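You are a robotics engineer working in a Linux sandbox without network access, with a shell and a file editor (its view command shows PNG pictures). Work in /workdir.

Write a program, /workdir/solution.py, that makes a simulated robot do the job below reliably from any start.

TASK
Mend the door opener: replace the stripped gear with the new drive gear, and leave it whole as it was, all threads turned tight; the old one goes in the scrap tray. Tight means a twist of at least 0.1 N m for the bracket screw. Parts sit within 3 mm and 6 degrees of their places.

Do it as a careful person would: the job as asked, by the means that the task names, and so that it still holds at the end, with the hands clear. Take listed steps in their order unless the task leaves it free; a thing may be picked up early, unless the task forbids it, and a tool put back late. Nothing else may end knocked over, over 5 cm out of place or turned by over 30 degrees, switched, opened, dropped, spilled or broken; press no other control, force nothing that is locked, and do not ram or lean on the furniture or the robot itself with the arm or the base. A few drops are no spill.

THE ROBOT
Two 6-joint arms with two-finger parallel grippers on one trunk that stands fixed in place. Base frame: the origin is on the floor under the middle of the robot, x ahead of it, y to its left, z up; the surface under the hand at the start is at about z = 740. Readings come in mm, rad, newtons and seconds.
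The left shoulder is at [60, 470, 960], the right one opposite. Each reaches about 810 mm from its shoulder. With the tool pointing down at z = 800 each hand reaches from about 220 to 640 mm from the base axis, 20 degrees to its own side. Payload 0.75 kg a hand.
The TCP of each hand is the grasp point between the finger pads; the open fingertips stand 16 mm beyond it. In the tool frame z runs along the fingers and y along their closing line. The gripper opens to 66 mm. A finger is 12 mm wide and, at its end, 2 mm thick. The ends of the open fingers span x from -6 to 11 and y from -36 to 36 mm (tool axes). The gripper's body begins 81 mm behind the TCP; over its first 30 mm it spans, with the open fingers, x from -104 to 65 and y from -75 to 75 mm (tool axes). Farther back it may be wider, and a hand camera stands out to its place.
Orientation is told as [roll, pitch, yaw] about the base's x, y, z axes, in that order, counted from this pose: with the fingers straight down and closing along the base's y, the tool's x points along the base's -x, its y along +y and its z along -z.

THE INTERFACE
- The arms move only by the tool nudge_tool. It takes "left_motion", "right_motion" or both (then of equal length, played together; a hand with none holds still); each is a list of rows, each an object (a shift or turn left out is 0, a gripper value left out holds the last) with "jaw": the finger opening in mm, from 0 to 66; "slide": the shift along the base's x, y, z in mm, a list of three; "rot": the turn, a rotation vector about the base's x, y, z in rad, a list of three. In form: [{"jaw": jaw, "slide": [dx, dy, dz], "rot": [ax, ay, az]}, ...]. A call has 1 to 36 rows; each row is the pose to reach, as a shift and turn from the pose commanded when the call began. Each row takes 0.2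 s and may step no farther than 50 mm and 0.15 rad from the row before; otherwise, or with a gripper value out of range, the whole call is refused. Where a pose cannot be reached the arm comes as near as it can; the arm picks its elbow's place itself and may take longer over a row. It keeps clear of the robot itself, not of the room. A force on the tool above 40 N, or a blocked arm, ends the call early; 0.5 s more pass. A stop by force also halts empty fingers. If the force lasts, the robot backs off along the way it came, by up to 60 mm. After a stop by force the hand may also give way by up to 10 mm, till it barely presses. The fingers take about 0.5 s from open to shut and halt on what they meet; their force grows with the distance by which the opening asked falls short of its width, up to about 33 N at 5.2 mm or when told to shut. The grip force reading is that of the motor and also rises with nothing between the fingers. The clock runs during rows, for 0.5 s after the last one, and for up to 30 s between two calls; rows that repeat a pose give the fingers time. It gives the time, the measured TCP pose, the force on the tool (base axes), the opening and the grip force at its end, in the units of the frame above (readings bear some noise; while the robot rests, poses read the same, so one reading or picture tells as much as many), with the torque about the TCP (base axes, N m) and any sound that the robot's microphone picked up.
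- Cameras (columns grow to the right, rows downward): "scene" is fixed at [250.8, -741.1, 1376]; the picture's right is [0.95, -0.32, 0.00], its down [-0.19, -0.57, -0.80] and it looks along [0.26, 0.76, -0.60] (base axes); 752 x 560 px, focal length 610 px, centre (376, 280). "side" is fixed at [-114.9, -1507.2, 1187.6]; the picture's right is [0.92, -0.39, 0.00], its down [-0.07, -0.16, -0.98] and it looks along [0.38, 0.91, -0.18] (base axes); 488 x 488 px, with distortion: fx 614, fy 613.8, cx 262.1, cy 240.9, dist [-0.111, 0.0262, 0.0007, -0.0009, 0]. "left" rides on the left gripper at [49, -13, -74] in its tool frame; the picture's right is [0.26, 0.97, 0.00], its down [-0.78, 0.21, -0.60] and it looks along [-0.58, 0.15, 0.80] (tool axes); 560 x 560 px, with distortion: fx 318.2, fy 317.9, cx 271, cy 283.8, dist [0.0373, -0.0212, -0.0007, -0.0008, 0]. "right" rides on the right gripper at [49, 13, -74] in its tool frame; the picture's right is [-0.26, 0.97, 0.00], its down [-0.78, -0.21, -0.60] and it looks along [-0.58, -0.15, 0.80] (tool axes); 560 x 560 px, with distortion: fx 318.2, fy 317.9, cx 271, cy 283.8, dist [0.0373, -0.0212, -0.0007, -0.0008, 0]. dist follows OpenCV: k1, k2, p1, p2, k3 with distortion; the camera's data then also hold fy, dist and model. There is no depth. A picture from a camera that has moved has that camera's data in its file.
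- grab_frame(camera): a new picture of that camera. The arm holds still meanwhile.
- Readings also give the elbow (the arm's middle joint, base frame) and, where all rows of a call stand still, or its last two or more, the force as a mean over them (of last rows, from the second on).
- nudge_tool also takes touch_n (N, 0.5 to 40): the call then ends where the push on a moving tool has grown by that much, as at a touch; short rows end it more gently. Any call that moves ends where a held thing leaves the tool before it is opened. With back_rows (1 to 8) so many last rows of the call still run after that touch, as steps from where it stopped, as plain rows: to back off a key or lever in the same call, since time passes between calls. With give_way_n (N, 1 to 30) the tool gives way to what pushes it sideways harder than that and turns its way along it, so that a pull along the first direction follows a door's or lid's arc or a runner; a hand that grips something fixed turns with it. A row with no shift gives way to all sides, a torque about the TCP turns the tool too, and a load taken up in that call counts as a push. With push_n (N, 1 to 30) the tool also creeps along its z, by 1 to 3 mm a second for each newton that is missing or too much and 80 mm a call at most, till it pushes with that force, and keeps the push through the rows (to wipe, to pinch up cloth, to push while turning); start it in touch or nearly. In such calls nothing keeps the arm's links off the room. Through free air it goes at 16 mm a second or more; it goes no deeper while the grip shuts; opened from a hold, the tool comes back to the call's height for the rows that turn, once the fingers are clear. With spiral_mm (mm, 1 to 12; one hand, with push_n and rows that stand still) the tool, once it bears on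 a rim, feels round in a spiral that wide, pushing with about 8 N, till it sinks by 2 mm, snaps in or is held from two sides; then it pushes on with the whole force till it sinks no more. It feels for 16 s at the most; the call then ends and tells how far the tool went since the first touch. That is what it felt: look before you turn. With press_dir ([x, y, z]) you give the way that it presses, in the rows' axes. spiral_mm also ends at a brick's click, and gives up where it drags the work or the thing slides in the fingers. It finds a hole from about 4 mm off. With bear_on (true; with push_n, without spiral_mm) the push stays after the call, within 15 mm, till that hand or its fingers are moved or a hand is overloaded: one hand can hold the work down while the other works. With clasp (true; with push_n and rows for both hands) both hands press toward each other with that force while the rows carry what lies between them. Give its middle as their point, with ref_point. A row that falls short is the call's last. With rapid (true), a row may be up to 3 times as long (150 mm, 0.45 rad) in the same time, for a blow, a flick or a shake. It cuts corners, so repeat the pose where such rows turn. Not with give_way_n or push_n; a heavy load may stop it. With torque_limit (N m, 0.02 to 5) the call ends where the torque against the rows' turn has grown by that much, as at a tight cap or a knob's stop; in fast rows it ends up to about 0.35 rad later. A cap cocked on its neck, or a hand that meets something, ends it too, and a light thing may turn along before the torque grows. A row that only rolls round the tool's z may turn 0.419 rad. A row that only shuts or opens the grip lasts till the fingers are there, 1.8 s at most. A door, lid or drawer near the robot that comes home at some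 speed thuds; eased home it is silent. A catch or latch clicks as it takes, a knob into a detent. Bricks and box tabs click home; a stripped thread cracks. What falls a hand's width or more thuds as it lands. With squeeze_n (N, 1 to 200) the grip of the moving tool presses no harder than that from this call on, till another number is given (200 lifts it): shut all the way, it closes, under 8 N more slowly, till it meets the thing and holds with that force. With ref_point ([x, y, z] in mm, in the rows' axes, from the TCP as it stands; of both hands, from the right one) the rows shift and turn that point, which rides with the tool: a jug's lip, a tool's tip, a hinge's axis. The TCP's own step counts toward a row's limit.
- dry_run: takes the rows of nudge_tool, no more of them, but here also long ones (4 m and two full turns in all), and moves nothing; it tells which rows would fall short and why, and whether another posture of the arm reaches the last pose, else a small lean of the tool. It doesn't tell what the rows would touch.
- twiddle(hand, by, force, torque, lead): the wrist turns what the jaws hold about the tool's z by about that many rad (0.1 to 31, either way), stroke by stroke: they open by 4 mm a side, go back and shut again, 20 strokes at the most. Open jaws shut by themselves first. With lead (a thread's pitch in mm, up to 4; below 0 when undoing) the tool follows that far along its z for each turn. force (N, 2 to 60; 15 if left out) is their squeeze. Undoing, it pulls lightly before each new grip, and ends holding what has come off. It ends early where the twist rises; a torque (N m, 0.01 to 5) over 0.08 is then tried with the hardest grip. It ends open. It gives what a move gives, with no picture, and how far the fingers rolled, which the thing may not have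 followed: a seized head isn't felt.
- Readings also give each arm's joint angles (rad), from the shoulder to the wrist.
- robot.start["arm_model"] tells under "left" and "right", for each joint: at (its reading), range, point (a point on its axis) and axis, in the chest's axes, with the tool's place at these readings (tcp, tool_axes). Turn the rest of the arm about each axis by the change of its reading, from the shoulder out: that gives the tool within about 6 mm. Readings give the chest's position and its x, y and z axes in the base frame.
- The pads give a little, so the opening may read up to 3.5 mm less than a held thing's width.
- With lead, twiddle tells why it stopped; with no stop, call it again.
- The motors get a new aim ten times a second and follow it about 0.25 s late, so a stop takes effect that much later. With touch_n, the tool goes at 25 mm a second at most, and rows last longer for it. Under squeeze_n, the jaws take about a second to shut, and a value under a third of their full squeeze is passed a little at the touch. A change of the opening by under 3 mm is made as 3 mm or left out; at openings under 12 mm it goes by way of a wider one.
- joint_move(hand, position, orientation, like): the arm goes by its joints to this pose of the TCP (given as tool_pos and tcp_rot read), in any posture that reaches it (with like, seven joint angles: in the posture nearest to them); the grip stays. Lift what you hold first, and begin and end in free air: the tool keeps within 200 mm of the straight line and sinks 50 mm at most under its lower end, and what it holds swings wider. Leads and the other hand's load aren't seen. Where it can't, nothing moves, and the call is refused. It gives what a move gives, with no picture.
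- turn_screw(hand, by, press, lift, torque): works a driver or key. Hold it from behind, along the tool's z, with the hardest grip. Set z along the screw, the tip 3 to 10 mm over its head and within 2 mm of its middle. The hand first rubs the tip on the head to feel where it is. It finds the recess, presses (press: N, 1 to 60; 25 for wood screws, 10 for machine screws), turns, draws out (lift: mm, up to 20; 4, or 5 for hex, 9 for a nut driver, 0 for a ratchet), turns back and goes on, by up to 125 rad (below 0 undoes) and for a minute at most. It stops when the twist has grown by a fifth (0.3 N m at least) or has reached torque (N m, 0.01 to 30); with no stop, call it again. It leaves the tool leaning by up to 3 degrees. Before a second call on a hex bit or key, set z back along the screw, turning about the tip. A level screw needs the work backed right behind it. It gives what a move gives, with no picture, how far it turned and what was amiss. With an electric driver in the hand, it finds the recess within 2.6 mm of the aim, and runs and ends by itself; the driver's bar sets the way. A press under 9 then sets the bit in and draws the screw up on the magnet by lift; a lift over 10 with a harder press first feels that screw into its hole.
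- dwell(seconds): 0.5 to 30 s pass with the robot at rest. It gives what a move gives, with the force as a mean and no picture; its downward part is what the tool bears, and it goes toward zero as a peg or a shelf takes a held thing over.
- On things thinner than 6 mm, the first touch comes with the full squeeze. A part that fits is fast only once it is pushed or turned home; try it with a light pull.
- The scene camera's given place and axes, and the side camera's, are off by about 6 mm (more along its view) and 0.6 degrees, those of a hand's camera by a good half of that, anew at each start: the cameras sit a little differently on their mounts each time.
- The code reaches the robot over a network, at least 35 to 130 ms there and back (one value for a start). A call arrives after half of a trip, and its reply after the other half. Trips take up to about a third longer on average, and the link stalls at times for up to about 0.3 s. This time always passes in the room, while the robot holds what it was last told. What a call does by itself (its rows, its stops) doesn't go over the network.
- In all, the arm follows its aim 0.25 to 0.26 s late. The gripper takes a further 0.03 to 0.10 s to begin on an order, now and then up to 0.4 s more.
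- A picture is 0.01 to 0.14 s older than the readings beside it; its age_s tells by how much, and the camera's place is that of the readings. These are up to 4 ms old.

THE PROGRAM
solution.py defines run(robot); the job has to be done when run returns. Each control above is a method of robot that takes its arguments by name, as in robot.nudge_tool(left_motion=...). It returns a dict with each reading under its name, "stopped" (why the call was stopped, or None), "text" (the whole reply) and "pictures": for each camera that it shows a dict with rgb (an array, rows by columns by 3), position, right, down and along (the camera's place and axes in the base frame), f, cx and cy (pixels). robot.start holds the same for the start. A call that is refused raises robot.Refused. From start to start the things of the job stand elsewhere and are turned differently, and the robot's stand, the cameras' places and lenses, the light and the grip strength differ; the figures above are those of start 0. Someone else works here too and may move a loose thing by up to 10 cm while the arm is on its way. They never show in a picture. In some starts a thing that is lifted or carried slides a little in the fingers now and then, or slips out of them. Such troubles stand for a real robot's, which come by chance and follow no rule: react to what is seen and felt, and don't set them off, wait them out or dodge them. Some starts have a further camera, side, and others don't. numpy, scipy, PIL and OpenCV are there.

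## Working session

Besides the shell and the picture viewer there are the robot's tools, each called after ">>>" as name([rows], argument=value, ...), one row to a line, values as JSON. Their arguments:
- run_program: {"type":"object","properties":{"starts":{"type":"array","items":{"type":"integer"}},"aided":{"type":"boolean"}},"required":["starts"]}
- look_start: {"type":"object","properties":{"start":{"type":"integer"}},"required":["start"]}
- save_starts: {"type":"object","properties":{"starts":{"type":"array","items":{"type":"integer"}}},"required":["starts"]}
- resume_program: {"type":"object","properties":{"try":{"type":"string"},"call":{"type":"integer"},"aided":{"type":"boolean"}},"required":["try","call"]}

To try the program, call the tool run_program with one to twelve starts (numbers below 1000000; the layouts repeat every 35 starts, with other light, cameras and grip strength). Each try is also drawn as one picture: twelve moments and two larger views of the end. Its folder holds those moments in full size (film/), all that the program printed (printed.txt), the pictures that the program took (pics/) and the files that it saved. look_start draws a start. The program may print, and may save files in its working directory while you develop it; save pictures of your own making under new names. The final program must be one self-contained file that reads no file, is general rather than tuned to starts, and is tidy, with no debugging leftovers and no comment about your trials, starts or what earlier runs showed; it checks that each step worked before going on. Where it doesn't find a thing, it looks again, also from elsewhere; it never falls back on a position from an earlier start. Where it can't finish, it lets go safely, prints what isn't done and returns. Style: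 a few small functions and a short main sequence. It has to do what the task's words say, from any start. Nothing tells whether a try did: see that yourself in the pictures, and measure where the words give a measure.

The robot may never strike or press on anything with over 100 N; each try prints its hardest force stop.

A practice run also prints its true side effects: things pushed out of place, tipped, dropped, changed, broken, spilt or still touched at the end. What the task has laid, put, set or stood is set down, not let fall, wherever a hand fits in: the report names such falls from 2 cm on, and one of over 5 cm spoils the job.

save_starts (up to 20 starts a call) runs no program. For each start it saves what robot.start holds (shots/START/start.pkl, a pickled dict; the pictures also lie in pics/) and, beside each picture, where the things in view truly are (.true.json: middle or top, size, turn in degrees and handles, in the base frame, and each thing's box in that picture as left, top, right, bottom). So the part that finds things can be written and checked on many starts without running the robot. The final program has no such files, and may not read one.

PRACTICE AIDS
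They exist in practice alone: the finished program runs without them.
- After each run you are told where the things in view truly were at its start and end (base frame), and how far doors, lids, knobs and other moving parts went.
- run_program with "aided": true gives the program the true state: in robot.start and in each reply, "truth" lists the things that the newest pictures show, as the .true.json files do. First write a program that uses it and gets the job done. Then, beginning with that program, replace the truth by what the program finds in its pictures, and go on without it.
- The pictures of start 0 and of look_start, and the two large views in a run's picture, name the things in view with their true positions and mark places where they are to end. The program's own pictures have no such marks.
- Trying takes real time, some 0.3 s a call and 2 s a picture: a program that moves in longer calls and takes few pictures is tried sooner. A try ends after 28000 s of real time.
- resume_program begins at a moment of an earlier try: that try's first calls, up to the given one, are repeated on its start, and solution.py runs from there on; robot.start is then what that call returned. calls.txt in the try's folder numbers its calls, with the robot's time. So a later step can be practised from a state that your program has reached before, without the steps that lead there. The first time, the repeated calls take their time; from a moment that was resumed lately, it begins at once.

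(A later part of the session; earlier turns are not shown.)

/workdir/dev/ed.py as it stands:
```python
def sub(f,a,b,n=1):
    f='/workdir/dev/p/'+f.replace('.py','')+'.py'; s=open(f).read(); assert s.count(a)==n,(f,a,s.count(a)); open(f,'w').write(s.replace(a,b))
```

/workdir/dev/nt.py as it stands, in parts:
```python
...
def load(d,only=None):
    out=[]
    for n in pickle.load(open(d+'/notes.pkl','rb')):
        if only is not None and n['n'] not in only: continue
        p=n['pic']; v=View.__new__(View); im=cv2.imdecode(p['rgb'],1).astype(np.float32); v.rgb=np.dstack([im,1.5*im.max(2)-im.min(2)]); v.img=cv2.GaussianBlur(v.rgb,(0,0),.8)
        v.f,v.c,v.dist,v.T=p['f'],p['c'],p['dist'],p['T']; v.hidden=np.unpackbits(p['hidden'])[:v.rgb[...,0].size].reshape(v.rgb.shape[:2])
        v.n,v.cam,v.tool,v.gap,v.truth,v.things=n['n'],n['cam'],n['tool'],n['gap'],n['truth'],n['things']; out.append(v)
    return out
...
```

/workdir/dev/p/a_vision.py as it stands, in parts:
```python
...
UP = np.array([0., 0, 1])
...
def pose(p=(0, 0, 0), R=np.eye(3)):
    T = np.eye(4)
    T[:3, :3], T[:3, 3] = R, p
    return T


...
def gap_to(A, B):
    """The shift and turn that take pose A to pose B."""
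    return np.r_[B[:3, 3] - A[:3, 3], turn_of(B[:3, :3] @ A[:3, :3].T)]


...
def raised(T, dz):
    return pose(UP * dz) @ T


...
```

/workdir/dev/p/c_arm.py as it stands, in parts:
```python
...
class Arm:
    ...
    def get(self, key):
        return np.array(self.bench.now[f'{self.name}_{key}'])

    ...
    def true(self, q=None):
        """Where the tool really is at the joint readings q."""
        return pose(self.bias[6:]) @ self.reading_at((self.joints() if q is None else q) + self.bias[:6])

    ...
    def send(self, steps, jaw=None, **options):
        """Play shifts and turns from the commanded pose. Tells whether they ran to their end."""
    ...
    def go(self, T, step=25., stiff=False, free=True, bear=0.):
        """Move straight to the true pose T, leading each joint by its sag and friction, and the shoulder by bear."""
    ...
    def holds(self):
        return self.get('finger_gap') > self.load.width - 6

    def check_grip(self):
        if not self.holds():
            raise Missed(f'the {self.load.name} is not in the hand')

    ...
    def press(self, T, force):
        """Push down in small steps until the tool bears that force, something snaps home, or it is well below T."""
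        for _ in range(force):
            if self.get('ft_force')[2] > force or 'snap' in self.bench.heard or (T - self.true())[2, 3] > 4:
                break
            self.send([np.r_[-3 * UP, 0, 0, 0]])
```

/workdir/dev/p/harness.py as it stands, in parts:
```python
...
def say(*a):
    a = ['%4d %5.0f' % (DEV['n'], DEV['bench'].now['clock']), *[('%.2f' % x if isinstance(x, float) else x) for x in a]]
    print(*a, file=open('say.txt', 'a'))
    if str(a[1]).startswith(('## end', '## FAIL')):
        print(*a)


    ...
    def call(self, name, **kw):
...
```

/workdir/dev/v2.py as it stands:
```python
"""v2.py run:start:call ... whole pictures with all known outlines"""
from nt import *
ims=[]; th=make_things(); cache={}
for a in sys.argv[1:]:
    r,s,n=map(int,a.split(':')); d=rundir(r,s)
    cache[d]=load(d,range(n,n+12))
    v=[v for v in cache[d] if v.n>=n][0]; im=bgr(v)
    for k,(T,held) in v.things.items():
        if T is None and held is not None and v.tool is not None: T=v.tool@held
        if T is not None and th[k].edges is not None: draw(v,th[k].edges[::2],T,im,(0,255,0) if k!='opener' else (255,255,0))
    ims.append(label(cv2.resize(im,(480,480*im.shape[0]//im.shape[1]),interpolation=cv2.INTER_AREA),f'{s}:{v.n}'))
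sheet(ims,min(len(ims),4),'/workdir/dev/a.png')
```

```bash
cd /workdir/dev; python3 - <<'E'
from ed import sub
sub('c_arm','''    def ease(self, T, way):
        """Go up (way 1) or down to T in short steps, and rock the load where it binds. Tells whether it got there."""
        rock, left = 2, way * (T - self.true())[2, 3]
        while left > 4.5 and rock < 6 and self.holds():
            self.go(raised(T, -way * max(left - 14, -3)), 5, free=False)
            say('   ease', gap_to(T, self.true())[:3], self.get('ft_force'))  #D
            if way * (T - self.true())[2, 3] > max(left - 4, 4.5):
                rock, y = rock + .7, self.true()[:3, 1]
                self.send([np.r_[rock * (np.cross(y, UP) * np.sin(a) + .4 * y * np.sin(2 * a)),
                                 self.load.play * (UP * np.sin(2 * a) + .3 * y * np.sin(3 * a))]
                           for a in np.linspace(0, 2 * np.pi, 17)[1:]])
                say('    rock', gap_to(T, self.true())[:3], self.get('ft_force'))  #D
            left = way * (T - self.true())[2, 3]
        self.check_grip()
        return left < 4.5
''','''    def rock(self, width):
        y = self.true()[:3, 1]
        self.send([np.r_[width * (np.cross(y, UP) * np.sin(a) + .4 * y * np.sin(2 * a)),
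                         self.load.play * (UP * np.sin(2 * a) + .3 * y * np.sin(3 * a))]
                   for a in np.linspace(0, 2 * np.pi, 17)[1:]])

    def ease(self, T, way, rocks=6):
        """Go up (way 1) or down to T in short steps, and rock the load where it binds. Tells whether it got there."""
        stalls, left = 0, way * (T - self.true())[2, 3]
        while left > 4.5 and stalls <= rocks and self.holds():
            self.go(raised(T, -way * max(left - 14, -3)), 5, free=False)
            say('   ease', gap_to(T, self.true())[:3], self.get('ft_force'))  #D
            if way * (T - self.true())[2, 3] > max(left - 4, 4.5):
                stalls += 1
                if stalls <= rocks:
                    self.rock(2 + .7 * stalls)
                    say('    rock', gap_to(T, self.true())[:3], self.get('ft_force'))  #D
            left = way * (T - self.true())[2, 3]
        self.check_grip()
        return left < 4.5
''')
sub('f_carry','''    arm.ease(hand, -1)
    arm.press(raised(hand, -8), 7)''','''    arm.ease(hand, -1, rocks=0)
    arm.press(raised(hand, -8), 7)''')
E
for s in 375 376; do sed -n '/## 7/,/## 8/p' ../runs/081_start$s/say.txt | grep -vE "route|ease|land \[" | cut -c1-200 | sed -n '6,34p'; done
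```

```text
 403   673   locate left [-0.  0.  0.] [ 0. -0.  0.] 0.00 [1.85 1.8  2.08]
 403   673 in hand new gear [-0.26  0.25  0.86] [ 0.08 -0.12 -0.03] 0.79 at [ 353.99 -102.9   870.87] 28.7
 404   676 peek [-1.16 55.27 -0.4 ] -0.61
 406   677   locate left [ 0.32  0.87 -0.52] [ 0.15 -0.1   0.01] 0.90 [0.58 1.12 0.74]
 409   681   locate left [-0.  0.  0.] [-0. -0.  0.] 0.00 [1.27 1.3  1.6 ]
 409   681 in hand new gear [0.13 0.04 0.06] [ 0.06  0.41 -0.03] 0.77 at [ 353.18 -104.68  870.26] 28.7
 420   695     landed [ 0.53  0.92 -2.62] [-1.9  6.3  1.8] 9
 421   700    seek [ 1.52 -1.54 61.5 ] [-2.2  4.   0. ]  it sank and bears again, or is held from two sides; the comm None
 423   709    seek [ 0.62 -0.72 51.08] [-2.4  3.2  0.7]  it sank and bears again, or is held from two sides; the comm None
 425   716    seek [ 0.81 -0.26 29.35] [-0.7 -0.9  1. ]  it sank and bears again, or is held from two sides; the comm None
 433   723 pressed [ 0.63 -0.25 21.12] [-4.   6.1  4.9]
 434   726 MISSED the new gear does not go down
 434   726 choose new gear left cost 22.45 tilt 24.06 [ 352. -105.  774.] 0.40 16
 437   729   locate left [-0.  0.  0.] [ 0. -0.  0.] 0.00 [1.27 1.29 1.57]
 437   729 in hand new gear [ 0.43  0.01 -0.69] [ 0.02  1.44 -0.02] 0.82 at [ 352.39 -104.27  872.94] 28.3
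 440   734 peek [27.99 56.87 -1.28] -0.61
 442   735   locate left [ 0.05 -0.76 -0.41] [ 0.09 -0.05 -0.02] 0.77 [0.44 0.45 0.53]
 447   741   locate left [-0.  0.  0.] [-0. -0.  0.] 0.00 [1.43 1.49 2.54]
 447   741 in hand new gear [ 0.65 -0.   -0.07] [ 0.01  1.52 -0.01] 0.80 at [ 351.   -103.01  871.45] 28.3
 459   756     landed [-0.05  0.35 -2.07] [-4.2  6.9 -0.1] 9
 460   760    seek [ 0.34 -0.99 60.55] [-2.5  4.2  0.5]  it sank and bears again, or is held from two sides; the comm None
 462   771    seek [ 0.16  0.15 -1.11] [ 2.3 -2.7 -0.2]  it sank and bears again, or is held from two sides; the comm None
 467   775 pressed [ 0.14 -0.25 -1.12] [-3.6  7.8  7.8]
 471   781   locate left [ 0.49 -0.11  0.15] [-0.11 -0.14 -0.02] 0.92 [0.42 0.57 0.62]
 471   781 spot on shaft new gear [ 0.15 -0.61 -0.77] [-0.03 -0.12  0.  ] 0.68
 471   781 ## 8 put the bracket back
 405   689   locate left [ 0.13 -0.22  0.48] [-0.07 -0.05  0.02] 0.91 [0.27 0.39 0.34]
 405   689 in hand new gear [-0.81  0.06  2.02] [-0.01 -0.42  0.  ] 0.90 at [444.55   3.23 871.19] 28.1
 411   697     landed [ 0.55 -0.09 -2.82] [-7.4  8.  -0.8] 5
 412   701    seek [ 1.54 -0.83 61.95] [ 3.2 -3.6  4.4]  it sank and bears again, or is held from two sides; the comm None
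 414   712    seek [ 0.83 -0.48 55.69] [-1.7  2.   0.8]  it sank and bears again, or is held from two sides; the comm None
 416   717    seek [ 0.45  0.28 46.23] [-0.4  0.6 -0.1]  it sank and bears again, or is held from two sides; the comm None
 424   723 pressed [ 0.7   0.14 36.75] [-2.6  1.9  4.1]
 425   726 MISSED the new gear does not go down
 425   726 choose new gear left cost 23.10 tilt 12.03 [445.   3. 774.] 0.00 9
 428   728   locate left [ 0.05 -0.03 -0.1 ] [-0.01  0.    0.02] 0.85 [0.28 0.4  0.34]
 428   728 in hand new gear [ 0.25  0.03 -0.16] [-0.02  0.54  0.01] 0.90 at [445.85   2.85 873.04] 28.1
 435   738     landed [ 0.51 -1.11 -2.22] [ 2.2 -3.5  1.8] 6
 436   741    seek [ 1.2  -0.79 60.33] [-2.2  2.4  0.2]  it sank and bears again, or is held from two sides; the comm None
 438   749    seek [ 0.44  0.38 49.76] [-0.6  0.6  1. ]  it sank and bears again, or is held from two sides; the comm None
 440   759    seek [0.36 0.76 2.54] [-1.7  2.3  4.4]  None
 445   763 pressed [ 0.67  0.78 -0.11] [-2.4  0.4  7.4]
 449   769   locate left [-0.12 -0.2   0.15] [-0.02  0.   -0.03] 0.89 [0.24 0.34 0.26]
 449   769 spot on shaft new gear [-0.31  0.73  0.02] [-0.03 -0.08  0.  ] 0.77
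 449   769 ## 8 put the bracket back
```

```bash
cd /workdir/dev; python3 - <<'E'
from ed import sub
sub('c_arm','''        for _ in range(3):
            reply = self.bench.call(''','''        stalls, left = 0, np.inf
        while left > 4.5 and stalls < 3:
            reply = self.bench.call(''')
sub('c_arm','''            if (self.true() - T)[2, 3] < 4.5:
                return
''','''            left, was = (self.true() - T)[2, 3], left
            stalls += left > was - 4
''')
E
for s in 375 376 380; do sed -n '/## 15/,/## 16/p' ../runs/081_start$s/say.txt | grep -E "landed|seek|pressed" | cut -c1-160 ; done; sed -n '/## 9/,/## 10/p' ../runs/081_start376/say.txt | grep -E "stroke|head|STOP" | cut -c1-170;  sed -n '/## 13/,/## 14/p' ../runs/081_start369/say.txt | grep -E "block|MISS|tip" | cut -c1-170; python3 v2.py 81:369:818 81:369:824 81:369:833
```

```text
 927  1508     landed [-0.98 -0.45 -3.4 ] [-0.5 -1.7  2.9] 5
 928  1511    seek [ 0.01  0.35 -0.71] [0.3 1.1 1.9] : it sank and bears again, or is held from two sides; the com snap
 931  1513 pressed [ 0.01  0.24 -0.81] [-0.4 -1.8 -2.6]
 928  1535     landed [ 0.85  1.03 -2.9 ] [-8.   9.7 -1.4] 6
 929  1542    seek [ 0.21 -0.6  -0.58] [-1.9  1.8  3.6]  it sank and bears again, or is held from two sides; the comm None
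 937  1548 pressed [ 0.77 -0.99 -1.15] [-3.8  3.5 14.3]
 870  1402     landed [-0.31  0.03 -1.72] [-1.2 -0.3  2. ] 6
 871  1404    seek [ 0.04  0.36 -0.47] [6.7 8.  4.6] : it sank and bears again, or is held from two sides; the com snap
 874  1406 pressed [ 0.02  0.2  -0.31] [-3.2 -3.6 -2.5]
 539   892   head [-0.23  0.25  6.07] 1.00 True
 542   896   head [-0.07 -0.11  6.92] 1.00 True
 556   919   stroke [ 0.    0.18 -0.11] [ 0.53  0.11 -0.05] [ 0.7  0.5 12.9] 10.1
 564   935   stroke [-0.15 -0.65 -0.01] [-0.33 -1.79 -0.21] [ 0.6 -0.4 13.7] 10.1
 572   951   stroke [0.11 0.56 0.28] [ 0.13 -1.05 -0.13] [-7.4 -8.9  9.4] 10.1
 580   967   stroke [0.17 0.58 0.56] [ 0.29 -0.15 -0.09] [-6.6 -6.   7.9] 10.1
 585   974   head [-0.14 -0.02  2.93] 1.00 True
 588   977   head [ 0.01 -0.32  3.66] 1.00 True
 601  1000   stroke [-0.2   0.49 -0.16] [1.21 1.19 0.14] [-1.1 -1.2 11.1] 10.1
 610  1017   stroke [-0.35  0.12 -0.07] [ 0.2  -0.97  0.03] [-6.2 -8.3  8.4] 10.1
 620  1035   stroke [-0.58  0.34  0.04] [ 0.14 -0.78  0.06] [-7.1 -8.3  3.8] 9.8
 628  1052 STOPPED stopped in row 20 (right hand): the force on the tool passed its limit at 40 N (the readings are from after the stop); the commanded pose is now the me
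 629  1053   stroke [0.75 0.17 1.49] [  1.57 -11.99   3.46] [-5.6 -8.8 -0.9] 0.0
 635  1060   head [-0.07 -0.33  0.67] 1.00 True
 638  1063   head [-0.07 -0.24  0.52] 1.00 True
 818  1387 tip [ 58.6   -0.18 120.62] [ 402.53 -223.04  847.27]
 818  1387 block [-3.34  2.4  -0.69] 0.41
 818  1387 MISSED the screwdriver block was not seen
 824  1392 tip [ 58.65  -0.15 120.6 ] [ 395.1  -225.35  846.74]
 824  1392 block [-3.14  2.96 -0.53] 0.42
 824  1392 MISSED the screwdriver block was not seen
 833  1403 tip [ 58.54   0.05 120.65] [ 387.99 -227.97  846.08]
 833  1403 block [ 0.88  2.46 -5.23] 0.73
 851  1431 block [-0.32 -0.84  1.26] 0.88
 851  1431    * screw block [428.0, -155.0, 775.0] -76.00 0
```

View /workdir/dev/a.png

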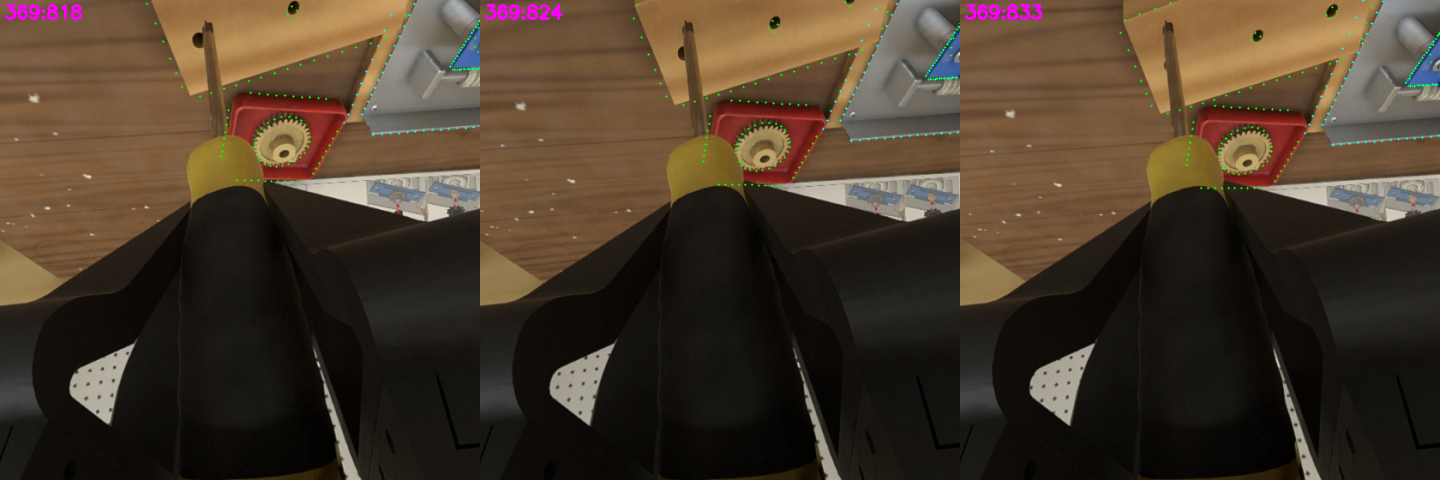

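```bash
cd /workdir/dev; for d in ../runs/079_* ../runs/080_* ../runs/081_*; do echo -n "${d: -3} "; sed -n '/## 13/,/## 14/p' $d/say.txt | awk '($3=="block"||$3=="pinpoint"){printf "%s %s | ", substr($3,1,1), $0}' | sed -E 's/ +[0-9]+ +[0-9]+ (block|pinpoint)//g' | cut -c1-150; echo; done | grep -v '^$'
```

```text
350 b [ 2.18  1.11 -2.01] 0.62 | p [ 0.3  -0.21  0.  ] 0.75 | b [-0.29 -1.92  2.96] 0.88 | 
351 b [-2.02  2.09 -1.1 ] 0.50 | p [ 0.61 -0.77  0.  ] 0.69 | b [ 2.2  -1.86  0.8 ] 0.86 | 
352 b [1.84 0.44 0.67] 0.54 | p [-0.11 -0.66  0.  ] 0.75 | b [-1.92 -0.06 -0.21] 0.87 | 
353 b [-0.85 -0.27  0.27] 0.56 | p [-0.26 -0.16  0.  ] 1.00 | b [0.91 0.02 1.19] 0.86 | 
354 b [-1.76  2.22 -0.4 ] 0.60 | p [0.37 0.03 0.  ] 0.56 | b [ 1.94 -3.9   0.1 ] 0.88 | 
355 b [0.98 0.32 0.55] 0.52 | p [-0.74 -0.53 -0.  ] 0.75 | b [-0.97 -1.25  1.55] 0.81 | 
356 b [ 2.66 -1.07  1.27] 0.65 | p [-0.21 -0.1   0.  ] 1.00 | b [ 0.32 -0.92 -0.01] 0.89 | 
357 b [-0.44 -1.58  0.45] 0.57 | p [-0.13 -0.18  0.  ] 1.00 | b [ 0.97 -1.34  0.99] 0.88 | 
358 b [ 1.67 -0.45  0.62] 0.65 | p [0.21 0.01 0.  ] 0.82 | b [-1.67  0.24 -0.45] 0.90 | 
359 
360 b [-3.32  3.95 -2.68] 0.59 | p [ 0.36 -0.67  0.  ] 1.00 | b [ 2.92 -2.89  0.2 ] 0.91 | 
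361 b [ 1.6   2.16 -0.8 ] 0.69 | p [-1.15 -0.93  0.  ] 0.94 | b [-0.06 -1.65  1.05] 0.87 | 
362 
363 b [-2.96  3.57  1.4 ] 0.57 | p [-0.06 -1.16  0.  ] 0.69 | b [ 0.15 -1.46  2.36] 0.89 | 
364 b [ 0.91  0.29 -0.56] 0.66 | p [ 0.02 -0.38  0.  ] 1.00 | b [-0.03  0.34  1.71] 0.90 | 
365 b [3.93 0.61 1.88] 0.73 | p [-0.94 -0.71 -0.  ] 0.69 | b [-3.44 -3.63  0.89] 0.88 | 
366 b [-1.09 -1.57  1.58] 0.73 | p [0.8  0.19 0.  ] 1.00 | b [2.99 0.12 1.07] 0.90 | 
367 b [ 0.97 -0.66  0.2 ] 0.56 | p [ 0.24 -0.07  0.  ] 0.69 | b [-0.06  0.73 -0.8 ] 0.89 | 
368 b [ 3.29 -0.83  3.03] 0.68 | p [-0.36 -0.16  0.  ] 1.00 | b [ 1.93 -1.1   0.05] 0.90 | 
369 
370 
371 b [ 1.33 -1.66 -2.62] 0.65 | p [ 0.43 -0.33  0.  ] 0.82 | b [-0.88  3.91  2.09] 0.89 | 
372 b [-7.24 -6.55 -0.24] 0.55 | p [ 1.06 -0.57  0.  ] 1.00 | b [ 2.33 -3.47  1.85] 0.87 | 
373 b [-1.39  1.33 -1.04] 0.67 | p [ 0.36 -0.37  0.  ] 1.00 | b [ 1.16 -1.14  0.7 ] 0.88 | 
369 b [-3.34  2.4  -0.69] 0.41 | b [-3.14  2.96 -0.53] 0.42 | b [ 0.88  2.46 -5.23] 0.73 | p [0.37 0.43 0.  ] 0.37 | b [-0.32 -0.84  1.26] 0.88 | 
374 b [-1.04 -1.21  1.89] 0.72 | p [-0.09 -0.46  0.  ] 1.00 | b [ 0.91 -0.34  2.4 ] 0.87 | 
375 b [-1.37 -3.1   0.71] 0.68 | p [0.53 0.1  0.  ] 1.00 | b [-1.88  0.52  0.66] 0.89 | 
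376 b [2.69 0.44 0.94] 0.59 | p [-0.1  -0.42  0.  ] 1.00 | b [ 1.08 -0.18  0.84] 0.88 | 
377 b [0.2  3.08 0.7 ] 0.46 | p [-0.88 -0.74 -0.  ] 0.82 | b [-0.39 -1.73  0.11] 0.89 | 
378 b [ 2.2  -0.9   1.64] 0.69 | p [-0.04 -0.17 -0.  ] 0.88 | b [ 0.77 -1.54  1.32] 0.87 | 
379 b [1.21 0.47 0.04] 0.68 | p [ 0.06 -0.33  0.  ] 1.00 | b [-1.31 -0.95  0.63] 0.90 | 
380 b [-1.51 -2.9   2.19] 0.55 | p [-0.09 -0.76  0.  ] 1.00 | b [ 0.81 -2.92  2.68] 0.86 | 
381 b [ 1.77  0.06 -0.8 ] 0.57 | p [ 0.11 -0.39  0.  ] 1.00 | b [ 1.05 -0.76 -0.5 ] 0.90 | 
382 b [ 1.2  -0.74  0.3 ] 0.65 | p [ 0.17 -0.07  0.  ] 0.75 | b [-1.22  0.25  0.05] 0.87 | 
383 b [-2.56 -0.09 -1.75] 0.47 | p [ 1.   -0.32  0.  ] 0.63 | b [ 2.87 -0.49 -0.55] 0.85 | 
384 
```

```bash
cd /workdir/dev; python3 - <<'E'
from ed import sub
sub('h_driver','pose((-24 - 8 * driver.misses, 12, 0))','pose((-30 - 6 * driver.misses, 18 + 2 * driver.misses, 0))')
sub('g_screws','''200 if way < 0 and height < 2 else 14''','''9 if way > 0 else 200 if height < 2 else 14''')
E
python3 mp.py; cat g3.py
```

```text
"""strokes: turn of the screw per stroke"""
import pickle,glob,sys,re,numpy as np
for run in sys.argv[1:]:
  for d in sorted(glob.glob(f'/workdir/runs/{int(run):03d}_*')):
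    L=pickle.load(open(d+'/log.pkl','rb')); out=[]; prev=None; last=None
    for i,n,kw,r in L:
        h='left' if 'left_motion' in kw else 'right'; m=kw.get(h+'_motion',[])
        if len(m)>12 and m[0].get('jaw')==0 and 'truth' in r and prev:
            p=np.array(prev[h+'_tool_pos'][:2]); f=lambda r:min((t for t in r['truth'] if t['name']=='bracket screw'),key=lambda t:np.hypot(*(np.array(t['centre'][:2])-p)),default=None)
            a,b=f(prev),f(r)
            if a and b:
                way=1 if kw['squeeze_n']<100 else -1; key=(way,round(a['centre'][1]/20))
                if key!=last: out.append(f"\n   {h[0]}{'+' if way>0 else '-'} {a['centre'][2]-800:.0f}:"); last=key
                out.append(f"{(way*(a['yaw']-b['yaw'])+20)%360-20:.0f}"+(f"!{b['centre'][2]-800:.0f}" if r['stopped'] else ''))
        if 'left_tool_pos' in r: prev=r
    print(d[-8:],' '.join(out).replace('\n',' |'))
```

>>> run_program(starts=[384,385,386,387,388,389,390,391,392,393,394,395], aided=true)

```text
start 384: the program ran to its end; ended at 1479 s after 879 calls; force stops 0; side effects: none; picture: runs/082_start384/film.png
truly, at the start (base frame, mm): new drive gear middle [514.0, 344.0, 755.0], turned -29.0 degrees; bearing bracket middle [450.0, 60.0, 818.0], turned -90.0 degrees; chain sprocket middle [450.0, 60.0, 833.0], turned -90.0 degrees; bracket screw middle [450.0, 118.0, 811.0], turned -90.0 degrees; bracket screw middle [450.0, 2.0, 811.0], turned -90.0 degrees; shaft cap middle [450.0, 60.0, 851.0], turned -90.0 degrees; stripped gear middle [450.0, 60.0, 789.0], turned -90.0 degrees; scrap tray inside top [582.0, -211.0, 744.0], turned -14.0 degrees; cross screwdriver middle [389.0, -311.0, 848.0], turned -80.0 degrees; screw block middle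 [357.0, -257.0, 775.0], turned -62.0 degrees; scrap tray middle [582.0, -211.0, 754.0], turned -104.0 degrees
truly, at the end (base frame, mm): new drive gear middle [450.0, 60.0, 789.0], turned -99.0 degrees; bearing bracket middle [450.0, 61.0, 818.0], turned -91.0 degrees; chain sprocket middle [450.0, 60.0, 833.0], turned -84.0 degrees; bracket screw middle [450.0, 118.0, 811.0], turned -94.0 degrees; bracket screw middle [450.0, 2.0, 811.0], turned -129.0 degrees; shaft cap middle [450.0, 60.0, 851.0], turned -73.0 degrees; stripped gear middle [586.0, -207.0, 759.0], turned -119.0 degrees; scrap tray inside top [582.0, -211.0, 744.0], turned -14.0 degrees; cross screwdriver middle [383.0, -312.0, 848.0], turned -41.0 degrees; screw block middle [356.0, -257.0, 775.0], turned -62.0 degrees
 879  1479 ## end 17 cpu 29.42

start 385: the program ran to its end; ended at 1330 s after 720 calls; force stops 5, the hardest at 42 N; side effects: opn bridge is still touched; opn screw0 is still touched; picture: runs/082_start385/film.png
truly, at the start (base frame, mm): new drive gear middle [483.0, 324.0, 755.0], turned -6.0 degrees; bearing bracket middle [450.0, -40.0, 818.0], turned -90.0 degrees; chain sprocket middle [450.0, -40.0, 833.0], turned -90.0 degrees; bracket screw middle [450.0, -98.0, 811.0], turned -90.0 degrees; shaft cap middle [450.0, -40.0, 851.0], turned -90.0 degrees; stripped gear middle [450.0, -40.0, 789.0], turned -90.0 degrees; scrap tray inside top [547.0, -323.0, 744.0], turned 4.0 degrees; cross screwdriver middle [424.0, -339.0, 848.0], turned -96.0 degrees; screw block middle [408.0, -278.0, 775.0], turned -78.0 degrees
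truly, at the end (base frame, mm): new drive gear middle [450.0, -40.0, 789.0], turned 23.0 degrees; bearing bracket middle [440.0, -3.0, 837.0], turned -87.0 degrees; chain sprocket middle [304.0, 47.0, 748.0], turned -79.0 degrees; bracket screw middle [285.0, -136.0, 744.0], turned 164.0 degrees; shaft cap middle [325.0, -25.0, 748.0], turned -90.0 degrees; stripped gear middle [548.0, -321.0, 759.0], turned -160.0 degrees; scrap tray inside top [547.0, -323.0, 744.0], turned 4.0 degrees; screw block middle [408.0, -278.0, 775.0], turned -78.0 degrees; cross screwdriver middle [424.0, -339.0, 848.0], turned -96.0 degrees; scrap tray middle [547.0, -323.0, 754.0], turned -86.0 degrees; leaflet middle [799.0, -71.0, 873.0], turned -79.0 degrees
<run_path>.Failed: the bracket is not in the hand
 720  1329 ## FAILED in 8

start 386: the program ran to its end; ended at 1586 s after 939 calls; force stops 0; side effects: none; picture: runs/082_start386/film.png
truly, at the start (base frame, mm): new drive gear middle [377.0, 179.0, 755.0], turned -69.0 degrees; bearing bracket middle [450.0, -90.0, 818.0], turned -90.0 degrees; chain sprocket middle [450.0, -90.0, 833.0], turned -90.0 degrees; bracket screw middle [450.0, -32.0, 811.0], turned -90.0 degrees; bracket screw middle [450.0, -148.0, 811.0], turned -90.0 degrees; shaft cap middle [450.0, -90.0, 851.0], turned -90.0 degrees; stripped gear middle [450.0, -90.0, 789.0], turned -90.0 degrees; scrap tray inside top [601.0, -303.0, 744.0], turned 0.0 degrees; cross screwdriver middle [458.0, -364.0, 848.0], turned -91.0 degrees; screw block middle [437.0, -304.0, 775.0], turned -73.0 degrees; scrap tray middle [601.0, -303.0, 754.0], turned -90.0 degrees
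truly, at the end (base frame, mm): new drive gear middle [450.0, -90.0, 789.0], turned -134.0 degrees; bearing bracket middle [450.0, -89.0, 818.0], turned -91.0 degrees; chain sprocket middle [450.0, -90.0, 833.0], turned -101.0 degrees; bracket screw middle [450.0, -32.0, 811.0], turned -139.0 degrees; bracket screw middle [450.0, -148.0, 811.0], turned -173.0 degrees; shaft cap middle [450.0, -90.0, 851.0], turned -95.0 degrees; stripped gear middle [611.0, -292.0, 759.0], turned -77.0 degrees; scrap tray inside top [601.0, -303.0, 744.0], turned 0.0 degrees; cross screwdriver middle [452.0, -365.0, 848.0], turned -33.0 degrees; screw block middle [437.0, -304.0, 775.0], turned -73.0 degrees; scrap tray middle [601.0, -303.0, 754.0], turned -90.0 degrees
 939  1586 ## end 17 cpu 33.01

start 387: the program ran to its end; ended at 1728 s after 1080 calls; force stops 0; side effects: none; picture: runs/082_start387/film.png
truly, at the start (base frame, mm): new drive gear middle [603.0, 124.0, 755.0], turned 151.0 degrees; bearing bracket middle [450.0, 60.0, 818.0], turned -90.0 degrees; chain sprocket middle [450.0, 60.0, 833.0], turned -90.0 degrees; bracket screw middle [450.0, 118.0, 811.0], turned -90.0 degrees; bracket screw middle [450.0, 2.0, 811.0], turned -90.0 degrees; shaft cap middle [450.0, 60.0, 851.0], turned -90.0 degrees; stripped gear middle [450.0, 60.0, 789.0], turned -90.0 degrees; scrap tray inside top [627.0, -147.0, 744.0], turned 11.0 degrees; cross screwdriver middle [332.0, -287.0, 848.0], turned -124.0 degrees; screw block middle [346.0, -225.0, 775.0], turned -106.0 degrees
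truly, at the end (base frame, mm): new drive gear middle [450.0, 60.0, 789.0], turned 91.0 degrees; bearing bracket middle [450.0, 61.0, 818.0], turned -91.0 degrees; chain sprocket middle [450.0, 60.0, 833.0], turned -86.0 degrees; bracket screw middle [450.0, 118.0, 811.0], turned -139.0 degrees; bracket screw middle [450.0, 2.0, 811.0], turned -175.0 degrees; shaft cap middle [450.0, 60.0, 851.0], turned -84.0 degrees; stripped gear middle [632.0, -142.0, 759.0], turned -114.0 degrees; scrap tray inside top [627.0, -147.0, 744.0], turned 11.0 degrees; cross screwdriver middle [326.0, -284.0, 848.0], turned -65.0 degrees; screw block middle [346.0, -225.0, 775.0], turned -106.0 degrees
1080  1728 ## end 17 cpu 35.63

start 388: the program ran to its end; ended at 1594 s after 947 calls; force stops 0; side effects: none; picture: runs/082_start388/film.png
truly, at the start (base frame, mm): new drive gear middle [480.0, 429.0, 755.0], turned -46.0 degrees; bearing bracket middle [450.0, 60.0, 818.0], turned -90.0 degrees; chain sprocket middle [450.0, 60.0, 833.0], turned -90.0 degrees; bracket screw middle [450.0, 118.0, 811.0], turned -90.0 degrees; bracket screw middle [450.0, 2.0, 811.0], turned -90.0 degrees; shaft cap middle [450.0, 60.0, 851.0], turned -90.0 degrees; stripped gear middle [450.0, 60.0, 789.0], turned -90.0 degrees; scrap tray inside top [545.0, -194.0, 744.0], turned 16.0 degrees; cross screwdriver middle [352.0, -187.0, 848.0], turned -95.0 degrees; screw block middle [334.0, -126.0, 775.0], turned -77.0 degrees; scrap tray middle [545.0, -194.0, 754.0], turned -74.0 degrees
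truly, at the end (base frame, mm): new drive gear middle [450.0, 60.0, 789.0], turned -128.0 degrees; bearing bracket middle [450.0, 61.0, 818.0], turned -89.0 degrees; chain sprocket middle [450.0, 60.0, 833.0], turned -84.0 degrees; bracket screw middle [450.0, 118.0, 811.0], turned -137.0 degrees; shaft cap middle [450.0, 60.0, 851.0], turned -83.0 degrees; stripped gear middle [553.0, -194.0, 759.0], turned -114.0 degrees; scrap tray inside top [545.0, -194.0, 744.0], turned 16.0 degrees; cross screwdriver middle [345.0, -189.0, 848.0], turned -25.0 degrees; screw block middle [334.0, -126.0, 775.0], turned -77.0 degrees; scrap tray middle [545.0, -194.0, 754.0], turned -74.0 degrees
 947  1594 ## end 17 cpu 31.66

start 389: the program ran to its end; ended at 1484 s after 872 calls; force stops 0; side effects: none; picture: runs/082_start389/film.png
truly, at the start (base frame, mm): new drive gear middle [366.0, 326.0, 755.0], turned 27.0 degrees; bearing bracket middle [350.0, 60.0, 818.0], turned -90.0 degrees; chain sprocket middle [350.0, 60.0, 833.0], turned -90.0 degrees; bracket screw middle [350.0, 118.0, 811.0], turned -90.0 degrees; bracket screw middle [350.0, 2.0, 811.0], turned -90.0 degrees; shaft cap middle [350.0, 60.0, 851.0], turned -90.0 degrees; stripped gear middle [350.0, 60.0, 789.0], turned -90.0 degrees; scrap tray inside top [466.0, -116.0, 744.0], turned 13.0 degrees; cross screwdriver middle [315.0, -286.0, 848.0], turned -118.0 degrees; screw block middle [323.0, -224.0, 775.0], turned -100.0 degrees; scrap tray middle [466.0, -116.0, 754.0], turned -77.0 degrees; leaflet middle [698.0, 137.0, 873.0], turned -90.0 degrees
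truly, at the end (base frame, mm): new drive gear middle [350.0, 60.0, 789.0], turned -2.0 degrees; bearing bracket middle [350.0, 61.0, 818.0], turned -91.0 degrees; chain sprocket middle [350.0, 60.0, 833.0], turned -92.0 degrees; bracket screw middle [350.0, 118.0, 811.0], turned -175.0 degrees; bracket screw middle [350.0, 2.0, 811.0], turned -158.0 degrees; shaft cap middle [350.0, 60.0, 851.0], turned -129.0 degrees; stripped gear middle [470.0, -118.0, 759.0], turned -131.0 degrees; scrap tray inside top [467.0, -116.0, 744.0], turned 13.0 degrees; cross screwdriver middle [311.0, -284.0, 848.0], turned -65.0 degrees; screw block middle [324.0, -224.0, 775.0], turned -100.0 degrees; scrap tray middle [467.0, -116.0, 754.0], turned -77.0 degrees
 872  1484 ## end 17 cpu 32.78

start 390: the program ran to its end; ended at 1496 s after 881 calls; force stops 2, the hardest at 40 N; side effects: none; picture: runs/082_start390/film.png
truly, at the start (base frame, mm): new drive gear middle [399.0, 272.0, 755.0], turned -113.0 degrees; bearing bracket middle [400.0, -40.0, 818.0], turned -90.0 degrees; chain sprocket middle [400.0, -40.0, 833.0], turned -90.0 degrees; bracket screw middle [400.0, 18.0, 811.0], turned -90.0 degrees; bracket screw middle [400.0, -98.0, 811.0], turned -90.0 degrees; shaft cap middle [400.0, -40.0, 851.0], turned -90.0 degrees; stripped gear middle [400.0, -40.0, 789.0], turned -90.0 degrees; scrap tray inside top [538.0, -281.0, 744.0], turned -7.0 degrees; cross screwdriver middle [424.0, -335.0, 848.0], turned -105.0 degrees; screw block middle [418.0, -272.0, 775.0], turned -87.0 degrees; scrap tray middle [538.0, -281.0, 754.0], turned -97.0 degrees
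truly, at the end (base frame, mm): new drive gear middle [400.0, -40.0, 789.0], turned -139.0 degrees; bearing bracket middle [400.0, -40.0, 818.0], turned -91.0 degrees; chain sprocket middle [400.0, -39.0, 833.0], turned -93.0 degrees; bracket screw middle [400.0, 18.0, 811.0], turned -136.0 degrees; bracket screw middle [400.0, -98.0, 811.0], turned -106.0 degrees; shaft cap middle [400.0, -40.0, 851.0], turned -92.0 degrees; stripped gear middle [546.0, -281.0, 759.0], turned -160.0 degrees; scrap tray inside top [538.0, -281.0, 744.0], turned -7.0 degrees; cross screwdriver middle [420.0, -332.0, 848.0], turned -72.0 degrees; screw block middle [418.0, -272.0, 775.0], turned -87.0 degrees; scrap tray middle [538.0, -281.0, 754.0], turned -97.0 degrees
 881  1496 ## end 17 cpu 31.62

start 391: the program ran to its end; ended at 117 s after 85 calls; force stops 0; side effects: none; picture: runs/082_start391/film.png
truly, at the start (base frame, mm): new drive gear middle [635.0, 357.0, 755.0], turned 88.0 degrees; bearing bracket middle [400.0, 10.0, 818.0], turned -90.0 degrees; chain sprocket middle [400.0, 10.0, 833.0], turned -90.0 degrees; bracket screw middle [400.0, 68.0, 811.0], turned -90.0 degrees; bracket screw middle [400.0, -48.0, 811.0], turned -90.0 degrees; shaft cap middle [400.0, 10.0, 851.0], turned -90.0 degrees; stripped gear middle [400.0, 10.0, 789.0], turned -90.0 degrees; scrap tray inside top [520.0, -204.0, 744.0], turned 21.0 degrees; cross screwdriver middle [294.0, -321.0, 848.0], turned -114.0 degrees; screw block middle [299.0, -258.0, 775.0], turned -96.0 degrees; scrap tray middle [520.0, -204.0, 754.0], turned -69.0 degrees; leaflet middle [719.0, -56.0, 873.0], turned -87.0 degrees
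truly, at the end (base frame, mm): new drive gear middle [635.0, 357.0, 755.0], turned 88.0 degrees; bearing bracket middle [400.0, 10.0, 818.0], turned -90.0 degrees; chain sprocket middle [400.0, 10.0, 833.0], turned -90.0 degrees; bracket screw middle [400.0, 68.0, 811.0], turned -90.0 degrees; bracket screw middle [400.0, -48.0, 811.0], turned -90.0 degrees; shaft cap middle [400.0, 10.0, 851.0], turned -90.0 degrees; stripped gear middle [400.0, 10.0, 789.0], turned -90.0 degrees; scrap tray inside top [520.0, -204.0, 744.0], turned 21.0 degrees; cross screwdriver middle [294.0, -321.0, 848.0], turned -114.0 degrees; screw block middle [299.0, -258.0, 775.0], turned -96.0 degrees; scrap tray middle [520.0, -204.0, 754.0], turned -69.0 degrees
<run_path>.Failed: the screwdriver block was not found
  85   117 ## FAILED in 0

start 392: the program ran to its end; ended at 1592 s after 915 calls; force stops 0; side effects: none; picture: runs/082_start392/film.png
truly, at the start (base frame, mm): new drive gear middle [641.0, 381.0, 755.0], turned -109.0 degrees; bearing bracket middle [450.0, -40.0, 818.0], turned -90.0 degrees; chain sprocket middle [450.0, -40.0, 833.0], turned -90.0 degrees; bracket screw middle [450.0, 18.0, 811.0], turned -90.0 degrees; bracket screw middle [450.0, -98.0, 811.0], turned -90.0 degrees; shaft cap middle [450.0, -40.0, 851.0], turned -90.0 degrees; stripped gear middle [450.0, -40.0, 789.0], turned -90.0 degrees; scrap tray inside top [575.0, -323.0, 744.0], turned -16.0 degrees; cross screwdriver middle [345.0, -405.0, 848.0], turned -97.0 degrees; screw block middle [330.0, -343.0, 775.0], turned -79.0 degrees; scrap tray middle [575.0, -323.0, 754.0], turned -106.0 degrees; leaflet middle [692.0, 30.0, 873.0], turned -89.0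 degrees
truly, at the end (base frame, mm): new drive gear middle [450.0, -41.0, 789.0], turned -156.0 degrees; bearing bracket middle [450.0, -41.0, 818.0], turned -90.0 degrees; chain sprocket middle [450.0, -40.0, 833.0], turned -96.0 degrees; bracket screw middle [450.0, 18.0, 811.0], turned -178.0 degrees; bracket screw middle [450.0, -98.0, 811.0], turned -117.0 degrees; shaft cap middle [450.0, -40.0, 851.0], turned -92.0 degrees; stripped gear middle [576.0, -321.0, 759.0], turned -161.0 degrees; scrap tray inside top [575.0, -323.0, 744.0], turned -16.0 degrees; cross screwdriver middle [339.0, -404.0, 848.0], turned -48.0 degrees; screw block middle [330.0, -344.0, 775.0], turned -79.0 degrees; scrap tray middle [575.0, -323.0, 754.0], turned -106.0 degrees
 915  1592 ## end 17 cpu 33.91

start 393: the program ran to its end; ended at 1557 s after 926 calls; force stops 0; side effects: none; picture: runs/082_start393/film.png
truly, at the start (base frame, mm): new drive gear middle [526.0, 341.0, 755.0], turned 95.0 degrees; bearing bracket middle [450.0, 60.0, 818.0], turned -90.0 degrees; chain sprocket middle [450.0, 60.0, 833.0], turned -90.0 degrees; bracket screw middle [450.0, 118.0, 811.0], turned -90.0 degrees; bracket screw middle [450.0, 2.0, 811.0], turned -90.0 degrees; shaft cap middle [450.0, 60.0, 851.0], turned -90.0 degrees; stripped gear middle [450.0, 60.0, 789.0], turned -90.0 degrees; scrap tray inside top [589.0, -158.0, 744.0], turned -20.0 degrees; cross screwdriver middle [340.0, -227.0, 848.0], turned -121.0 degrees; screw block middle [351.0, -165.0, 775.0], turned -103.0 degrees; scrap tray middle [589.0, -158.0, 754.0], turned -110.0 degrees
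truly, at the end (base frame, mm): new drive gear middle [450.0, 60.0, 789.0], turned 49.0 degrees; bearing bracket middle [450.0, 61.0, 818.0], turned -91.0 degrees; chain sprocket middle [450.0, 60.0, 833.0], turned -85.0 degrees; bracket screw middle [450.0, 118.0, 811.0], turned -110.0 degrees; bracket screw middle [450.0, 2.0, 811.0], turned -178.0 degrees; shaft cap middle [450.0, 60.0, 851.0], turned -84.0 degrees; stripped gear middle [593.0, -155.0, 759.0], turned -113.0 degrees; scrap tray inside top [589.0, -157.0, 744.0], turned -20.0 degrees; cross screwdriver middle [333.0, -227.0, 848.0], turned -50.0 degrees; screw block middle [351.0, -165.0, 775.0], turned -103.0 degrees
 926  1557 ## end 17 cpu 31.86

start 394: the program ran to its end; ended at 1465 s after 848 calls; force stops 0; side effects: none; picture: runs/082_start394/film.png
truly, at the start (base frame, mm): new drive gear middle [350.0, 224.0, 755.0], turned -66.0 degrees; bearing bracket middle [400.0, -40.0, 818.0], turned -90.0 degrees; chain sprocket middle [400.0, -40.0, 833.0], turned -90.0 degrees; bracket screw middle [400.0, 18.0, 811.0], turned -90.0 degrees; bracket screw middle [400.0, -98.0, 811.0], turned -90.0 degrees; shaft cap middle [400.0, -40.0, 851.0], turned -90.0 degrees; stripped gear middle [400.0, -40.0, 789.0], turned -90.0 degrees; scrap tray inside top [476.0, -228.0, 744.0], turned -8.0 degrees; cross screwdriver middle [318.0, -344.0, 848.0], turned -108.0 degrees; screw block middle [315.0, -280.0, 775.0], turned -90.0 degrees; scrap tray middle [476.0, -228.0, 754.0], turned -98.0 degrees; leaflet middle [705.0, -40.0, 873.0], turned -92.0 degrees
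truly, at the end (base frame, mm): new drive gear middle [400.0, -40.0, 789.0], turned -101.0 degrees; bearing bracket middle [400.0, -41.0, 818.0], turned -91.0 degrees; chain sprocket middle [400.0, -40.0, 833.0], turned -91.0 degrees; bracket screw middle [400.0, 18.0, 811.0], turned -141.0 degrees; bracket screw middle [400.0, -98.0, 811.0], turned -129.0 degrees; shaft cap middle [400.0, -40.0, 851.0], turned -91.0 degrees; stripped gear middle [487.0, -225.0, 759.0], turned -152.0 degrees; scrap tray inside top [476.0, -228.0, 744.0], turned -8.0 degrees; cross screwdriver middle [318.0, -345.0, 848.0], turned -108.0 degrees; screw block middle [314.0, -281.0, 775.0], turned -90.0 degrees; scrap tray middle [476.0, -228.0, 754.0], turned -98.0 degrees
 848  1465 ## end 17 cpu 29.97

start 395: the program ran to its end; ended at 1592 s after 928 calls; force stops 0; side effects: none; picture: runs/082_start395/film.png
truly, at the start (base frame, mm): new drive gear middle [523.0, 304.0, 755.0], turned 75.0 degrees; bearing bracket middle [400.0, 10.0, 818.0], turned -90.0 degrees; chain sprocket middle [400.0, 10.0, 833.0], turned -90.0 degrees; bracket screw middle [400.0, 68.0, 811.0], turned -90.0 degrees; bracket screw middle [400.0, -48.0, 811.0], turned -90.0 degrees; shaft cap middle [400.0, 10.0, 851.0], turned -90.0 degrees; stripped gear middle [400.0, 10.0, 789.0], turned -90.0 degrees; scrap tray inside top [634.0, -214.0, 744.0], turned -9.0 degrees; cross screwdriver middle [335.0, -335.0, 848.0], turned -112.0 degrees; screw block middle [337.0, -271.0, 775.0], turned -94.0 degrees
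truly, at the end (base frame, mm): new drive gear middle [400.0, 10.0, 789.0], turned 2.0 degrees; bearing bracket middle [400.0, 10.0, 818.0], turned -91.0 degrees; chain sprocket middle [400.0, 10.0, 833.0], turned -88.0 degrees; bracket screw middle [400.0, 68.0, 811.0], turned -134.0 degrees; bracket screw middle [400.0, -48.0, 811.0], turned -114.0 degrees; shaft cap middle [400.0, 10.0, 851.0], turned -88.0 degrees; stripped gear middle [639.0, -209.0, 759.0], turned -117.0 degrees; scrap tray inside top [634.0, -214.0, 744.0], turned -9.0 degrees; cross screwdriver middle [336.0, -335.0, 848.0], turned -105.0 degrees; screw block middle [337.0, -271.0, 775.0], turned -93.0 degrees
 928  1592 ## end 17 cpu 33.35
```

```bash
cd /workdir/dev; python3 sm.py 82; python3 g3.py 82 | cut -c1-220; grep find ../runs/082_start391/say.txt | cut -c1-120; python3 v2.py 82:391:25 82:391:33 82:391:38 82:391:60
```

```text
082_start384 ## end 17 rocks 5:1 6:3 sweeps 2
082_start385 ## FAILED in rocks 8:11 sweeps 0
    [8] 482 the bracket does not go down; [8] 503 the bracket is not in the hand; [8] 536 the bracket has moved; [8] 548 FORCE x2; [8] 554 the bracket was not gripped well; [8] 584 FORCE; [8] 586 the bracket does not come up; [8] 599 FORCE x2; [8] 675 the left screw is not in its hole; [8] 720 the bracket is not in the hand; [8]  Failed: the bracket is not in the hand
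082_start386 ## end 17 rocks  sweeps 2
    [6] 356 the scrap tray has moved
082_start387 ## end 17 rocks  sweeps 2
082_start388 ## end 17 rocks  sweeps 3
082_start389 ## end 17 rocks  sweeps 2
082_start390 ## end 17 rocks  sweeps 2
    [9] 594 FORCE; [10] 688 FORCE; [15] 842 the shaft cap has moved
082_start391 ## FAILED in rocks  sweeps 0
    [0]  Failed: the screwdriver block was not found
082_start392 ## end 17 rocks  sweeps 2
082_start393 ## end 17 rocks 5:2 6:1 sweeps 2
    [4] 212 SLIP
082_start394 ## end 17 rocks  sweeps 2
082_start395 ## end 17 rocks  sweeps 3
start384  |   l- 11: 323 322 321 321  |   l+ 15: 46 40 47 45  |   r- 11: 324 319 312 316  |   r+ 15: 50 45 51 33 320 200 277 287 307 277 314 198 9!11  |   l+ 17: 292 295 277 298 277 289 306 131 5!11
start385  |   l- 11: 315 316 309 320  |   l+ 14: 56 40 61 49  |   r- 11: 314 324 324 323  |   r+ 15: 49 40 71 37
start386  |   r- 11: 324 319 312 319  |   r+ 15: 59 39 56 45  |   r- 11: 307 324 312 322  |   r+ 14: 56 65 62 52 308 270 272 302 299 242 267 203 5!11  |   r+ 17: 282 284 303 313 282 272!13 313 305 167
start387  |   l- 11: 313 320 314 318  |   l+ 14: 58 42 45 46  |   l- 11: 311 314 312 320  |   l+ 14: 59 67 57 56 198 285 317 -2!15 270!15 104!15 309 271!14 302 277!14 305 322 289 297!11  |   l+ 17: 297 273 241 297 243 23
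start388  |   l- 11: 311 324 309 322  |   l+ 14: 57 40 47 42  |   r- 11: 320 317 305 317  |   r+ 14: 53 70 62 46 285 266 269 270 296 277 96!12 313 91!11  |   l+ 17: 289 243 270 270 269 281 288 251 306!11
start389  |   l- 11: 316 319 321 316  |   l+ 15: 98 66 50 37  |   r- 11: 317 316 318 318  |   r+ 14: 50 65 54 52 303 313 304 323 303 303 297 20  |   l+ 17: 295 278 307 236 305 273 267 203 1!11
start390  |   l- 11: 312 314 312 315  |   l+ 14: 48 44 50 57  |   r- 11: 316 319 315 317  |   r+ 14: 53 44 48 44 317 305 259 220 299 282 258 225 6!11  |   l+ 17: 302 303 301 301 306 317 306 27!11
start391 
start392  |   l- 11: 313 315 307 318  |   l+ 14: 54 62 73 44  |   r- 11: 320 319 322 323  |   r+ 15: 49 54 47 47 295 292 266 273 294 291 310 146 0!11  |   l+ 17: 268 -13!16 315 273 297 16!14 310 272 25!12 275 80!11
start393  |   l- 11: 320 323 321 323  |   l+ 15: 46 41 51 44  |   r- 11: 1!11 320 318 309 320  |   r+ 14: 59 70 55 54 244 267 273 319 311 69!13 299 210 101!11  |   l+ 17: 293 268 301 268 316 314 305 101 2
start394  |   l- 11: 305 319 312 318  |   l+ 14: 52 43 47 46  |   r- 11: 314 322 314 320  |   r+ 15: 59 44 46 38 273 271 297 299 301 302 300 122  |   l+ 17: 297 305 294 243 298 269 233 224
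start395  |   l- 11: 309 319 314 319  |   l+ 14: 57 41 48 58  |   r- 11: 319 321 317 318  |   r+ 15: 50 43 56 37 273 214 302 301 241 291 291 206  |   l+ 17: 294 219 293 300 315 249 301 193
   0     0 ## 0 find the things
  12    18 find opener [387.45   8.5  736.07] 0.73
  19    37 find screwdriver block None 0.00
  19    37 find screwdriver block None 0.00
  19    37 find screwdriver block None 0.00
  19    37 find screwdriver block None 0.00
  21    39 find screwdriver block [ 363.48 -290.71  753.14] 0.28
  25    50 find screwdriver block None 0.00
  27    52 find screwdriver block None 0.00
  30    55 find screwdriver block None 0.00
  32    56 find screwdriver block None 0.00
  36    64 find screwdriver block None 0.00
  38    66 find screwdriver block None 0.00
  41    70 find screwdriver block None 0.00
  43    71 find screwdriver block None 0.00
  47    77 find screwdriver block None 0.00
  49    78 find screwdriver block None 0.00
  52    82 find screwdriver block None 0.00
  54    83 find screwdriver block None 0.00
  57    86 find screwdriver block None 0.00
  59    88 find screwdriver block None 0.00
  62    91 find screwdriver block None 0.00
  64    92 find screwdriver block None 0.00
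  67    97 find screwdriver block None 0.00
  69    98 find screwdriver block None 0.00
  72   102 find screwdriver block None 0.00
  74   103 find screwdriver block None 0.00
  78   110 find screwdriver block [ 286.55 -260.43  739.57] 0.69
  80   112 find screwdriver block None 0.00
  83   116 find screwdriver block None 0.00
  85   117 find screwdriver block None 0.00
    bench.find(thing, views)
  File "solution.py", line 850, in find
```

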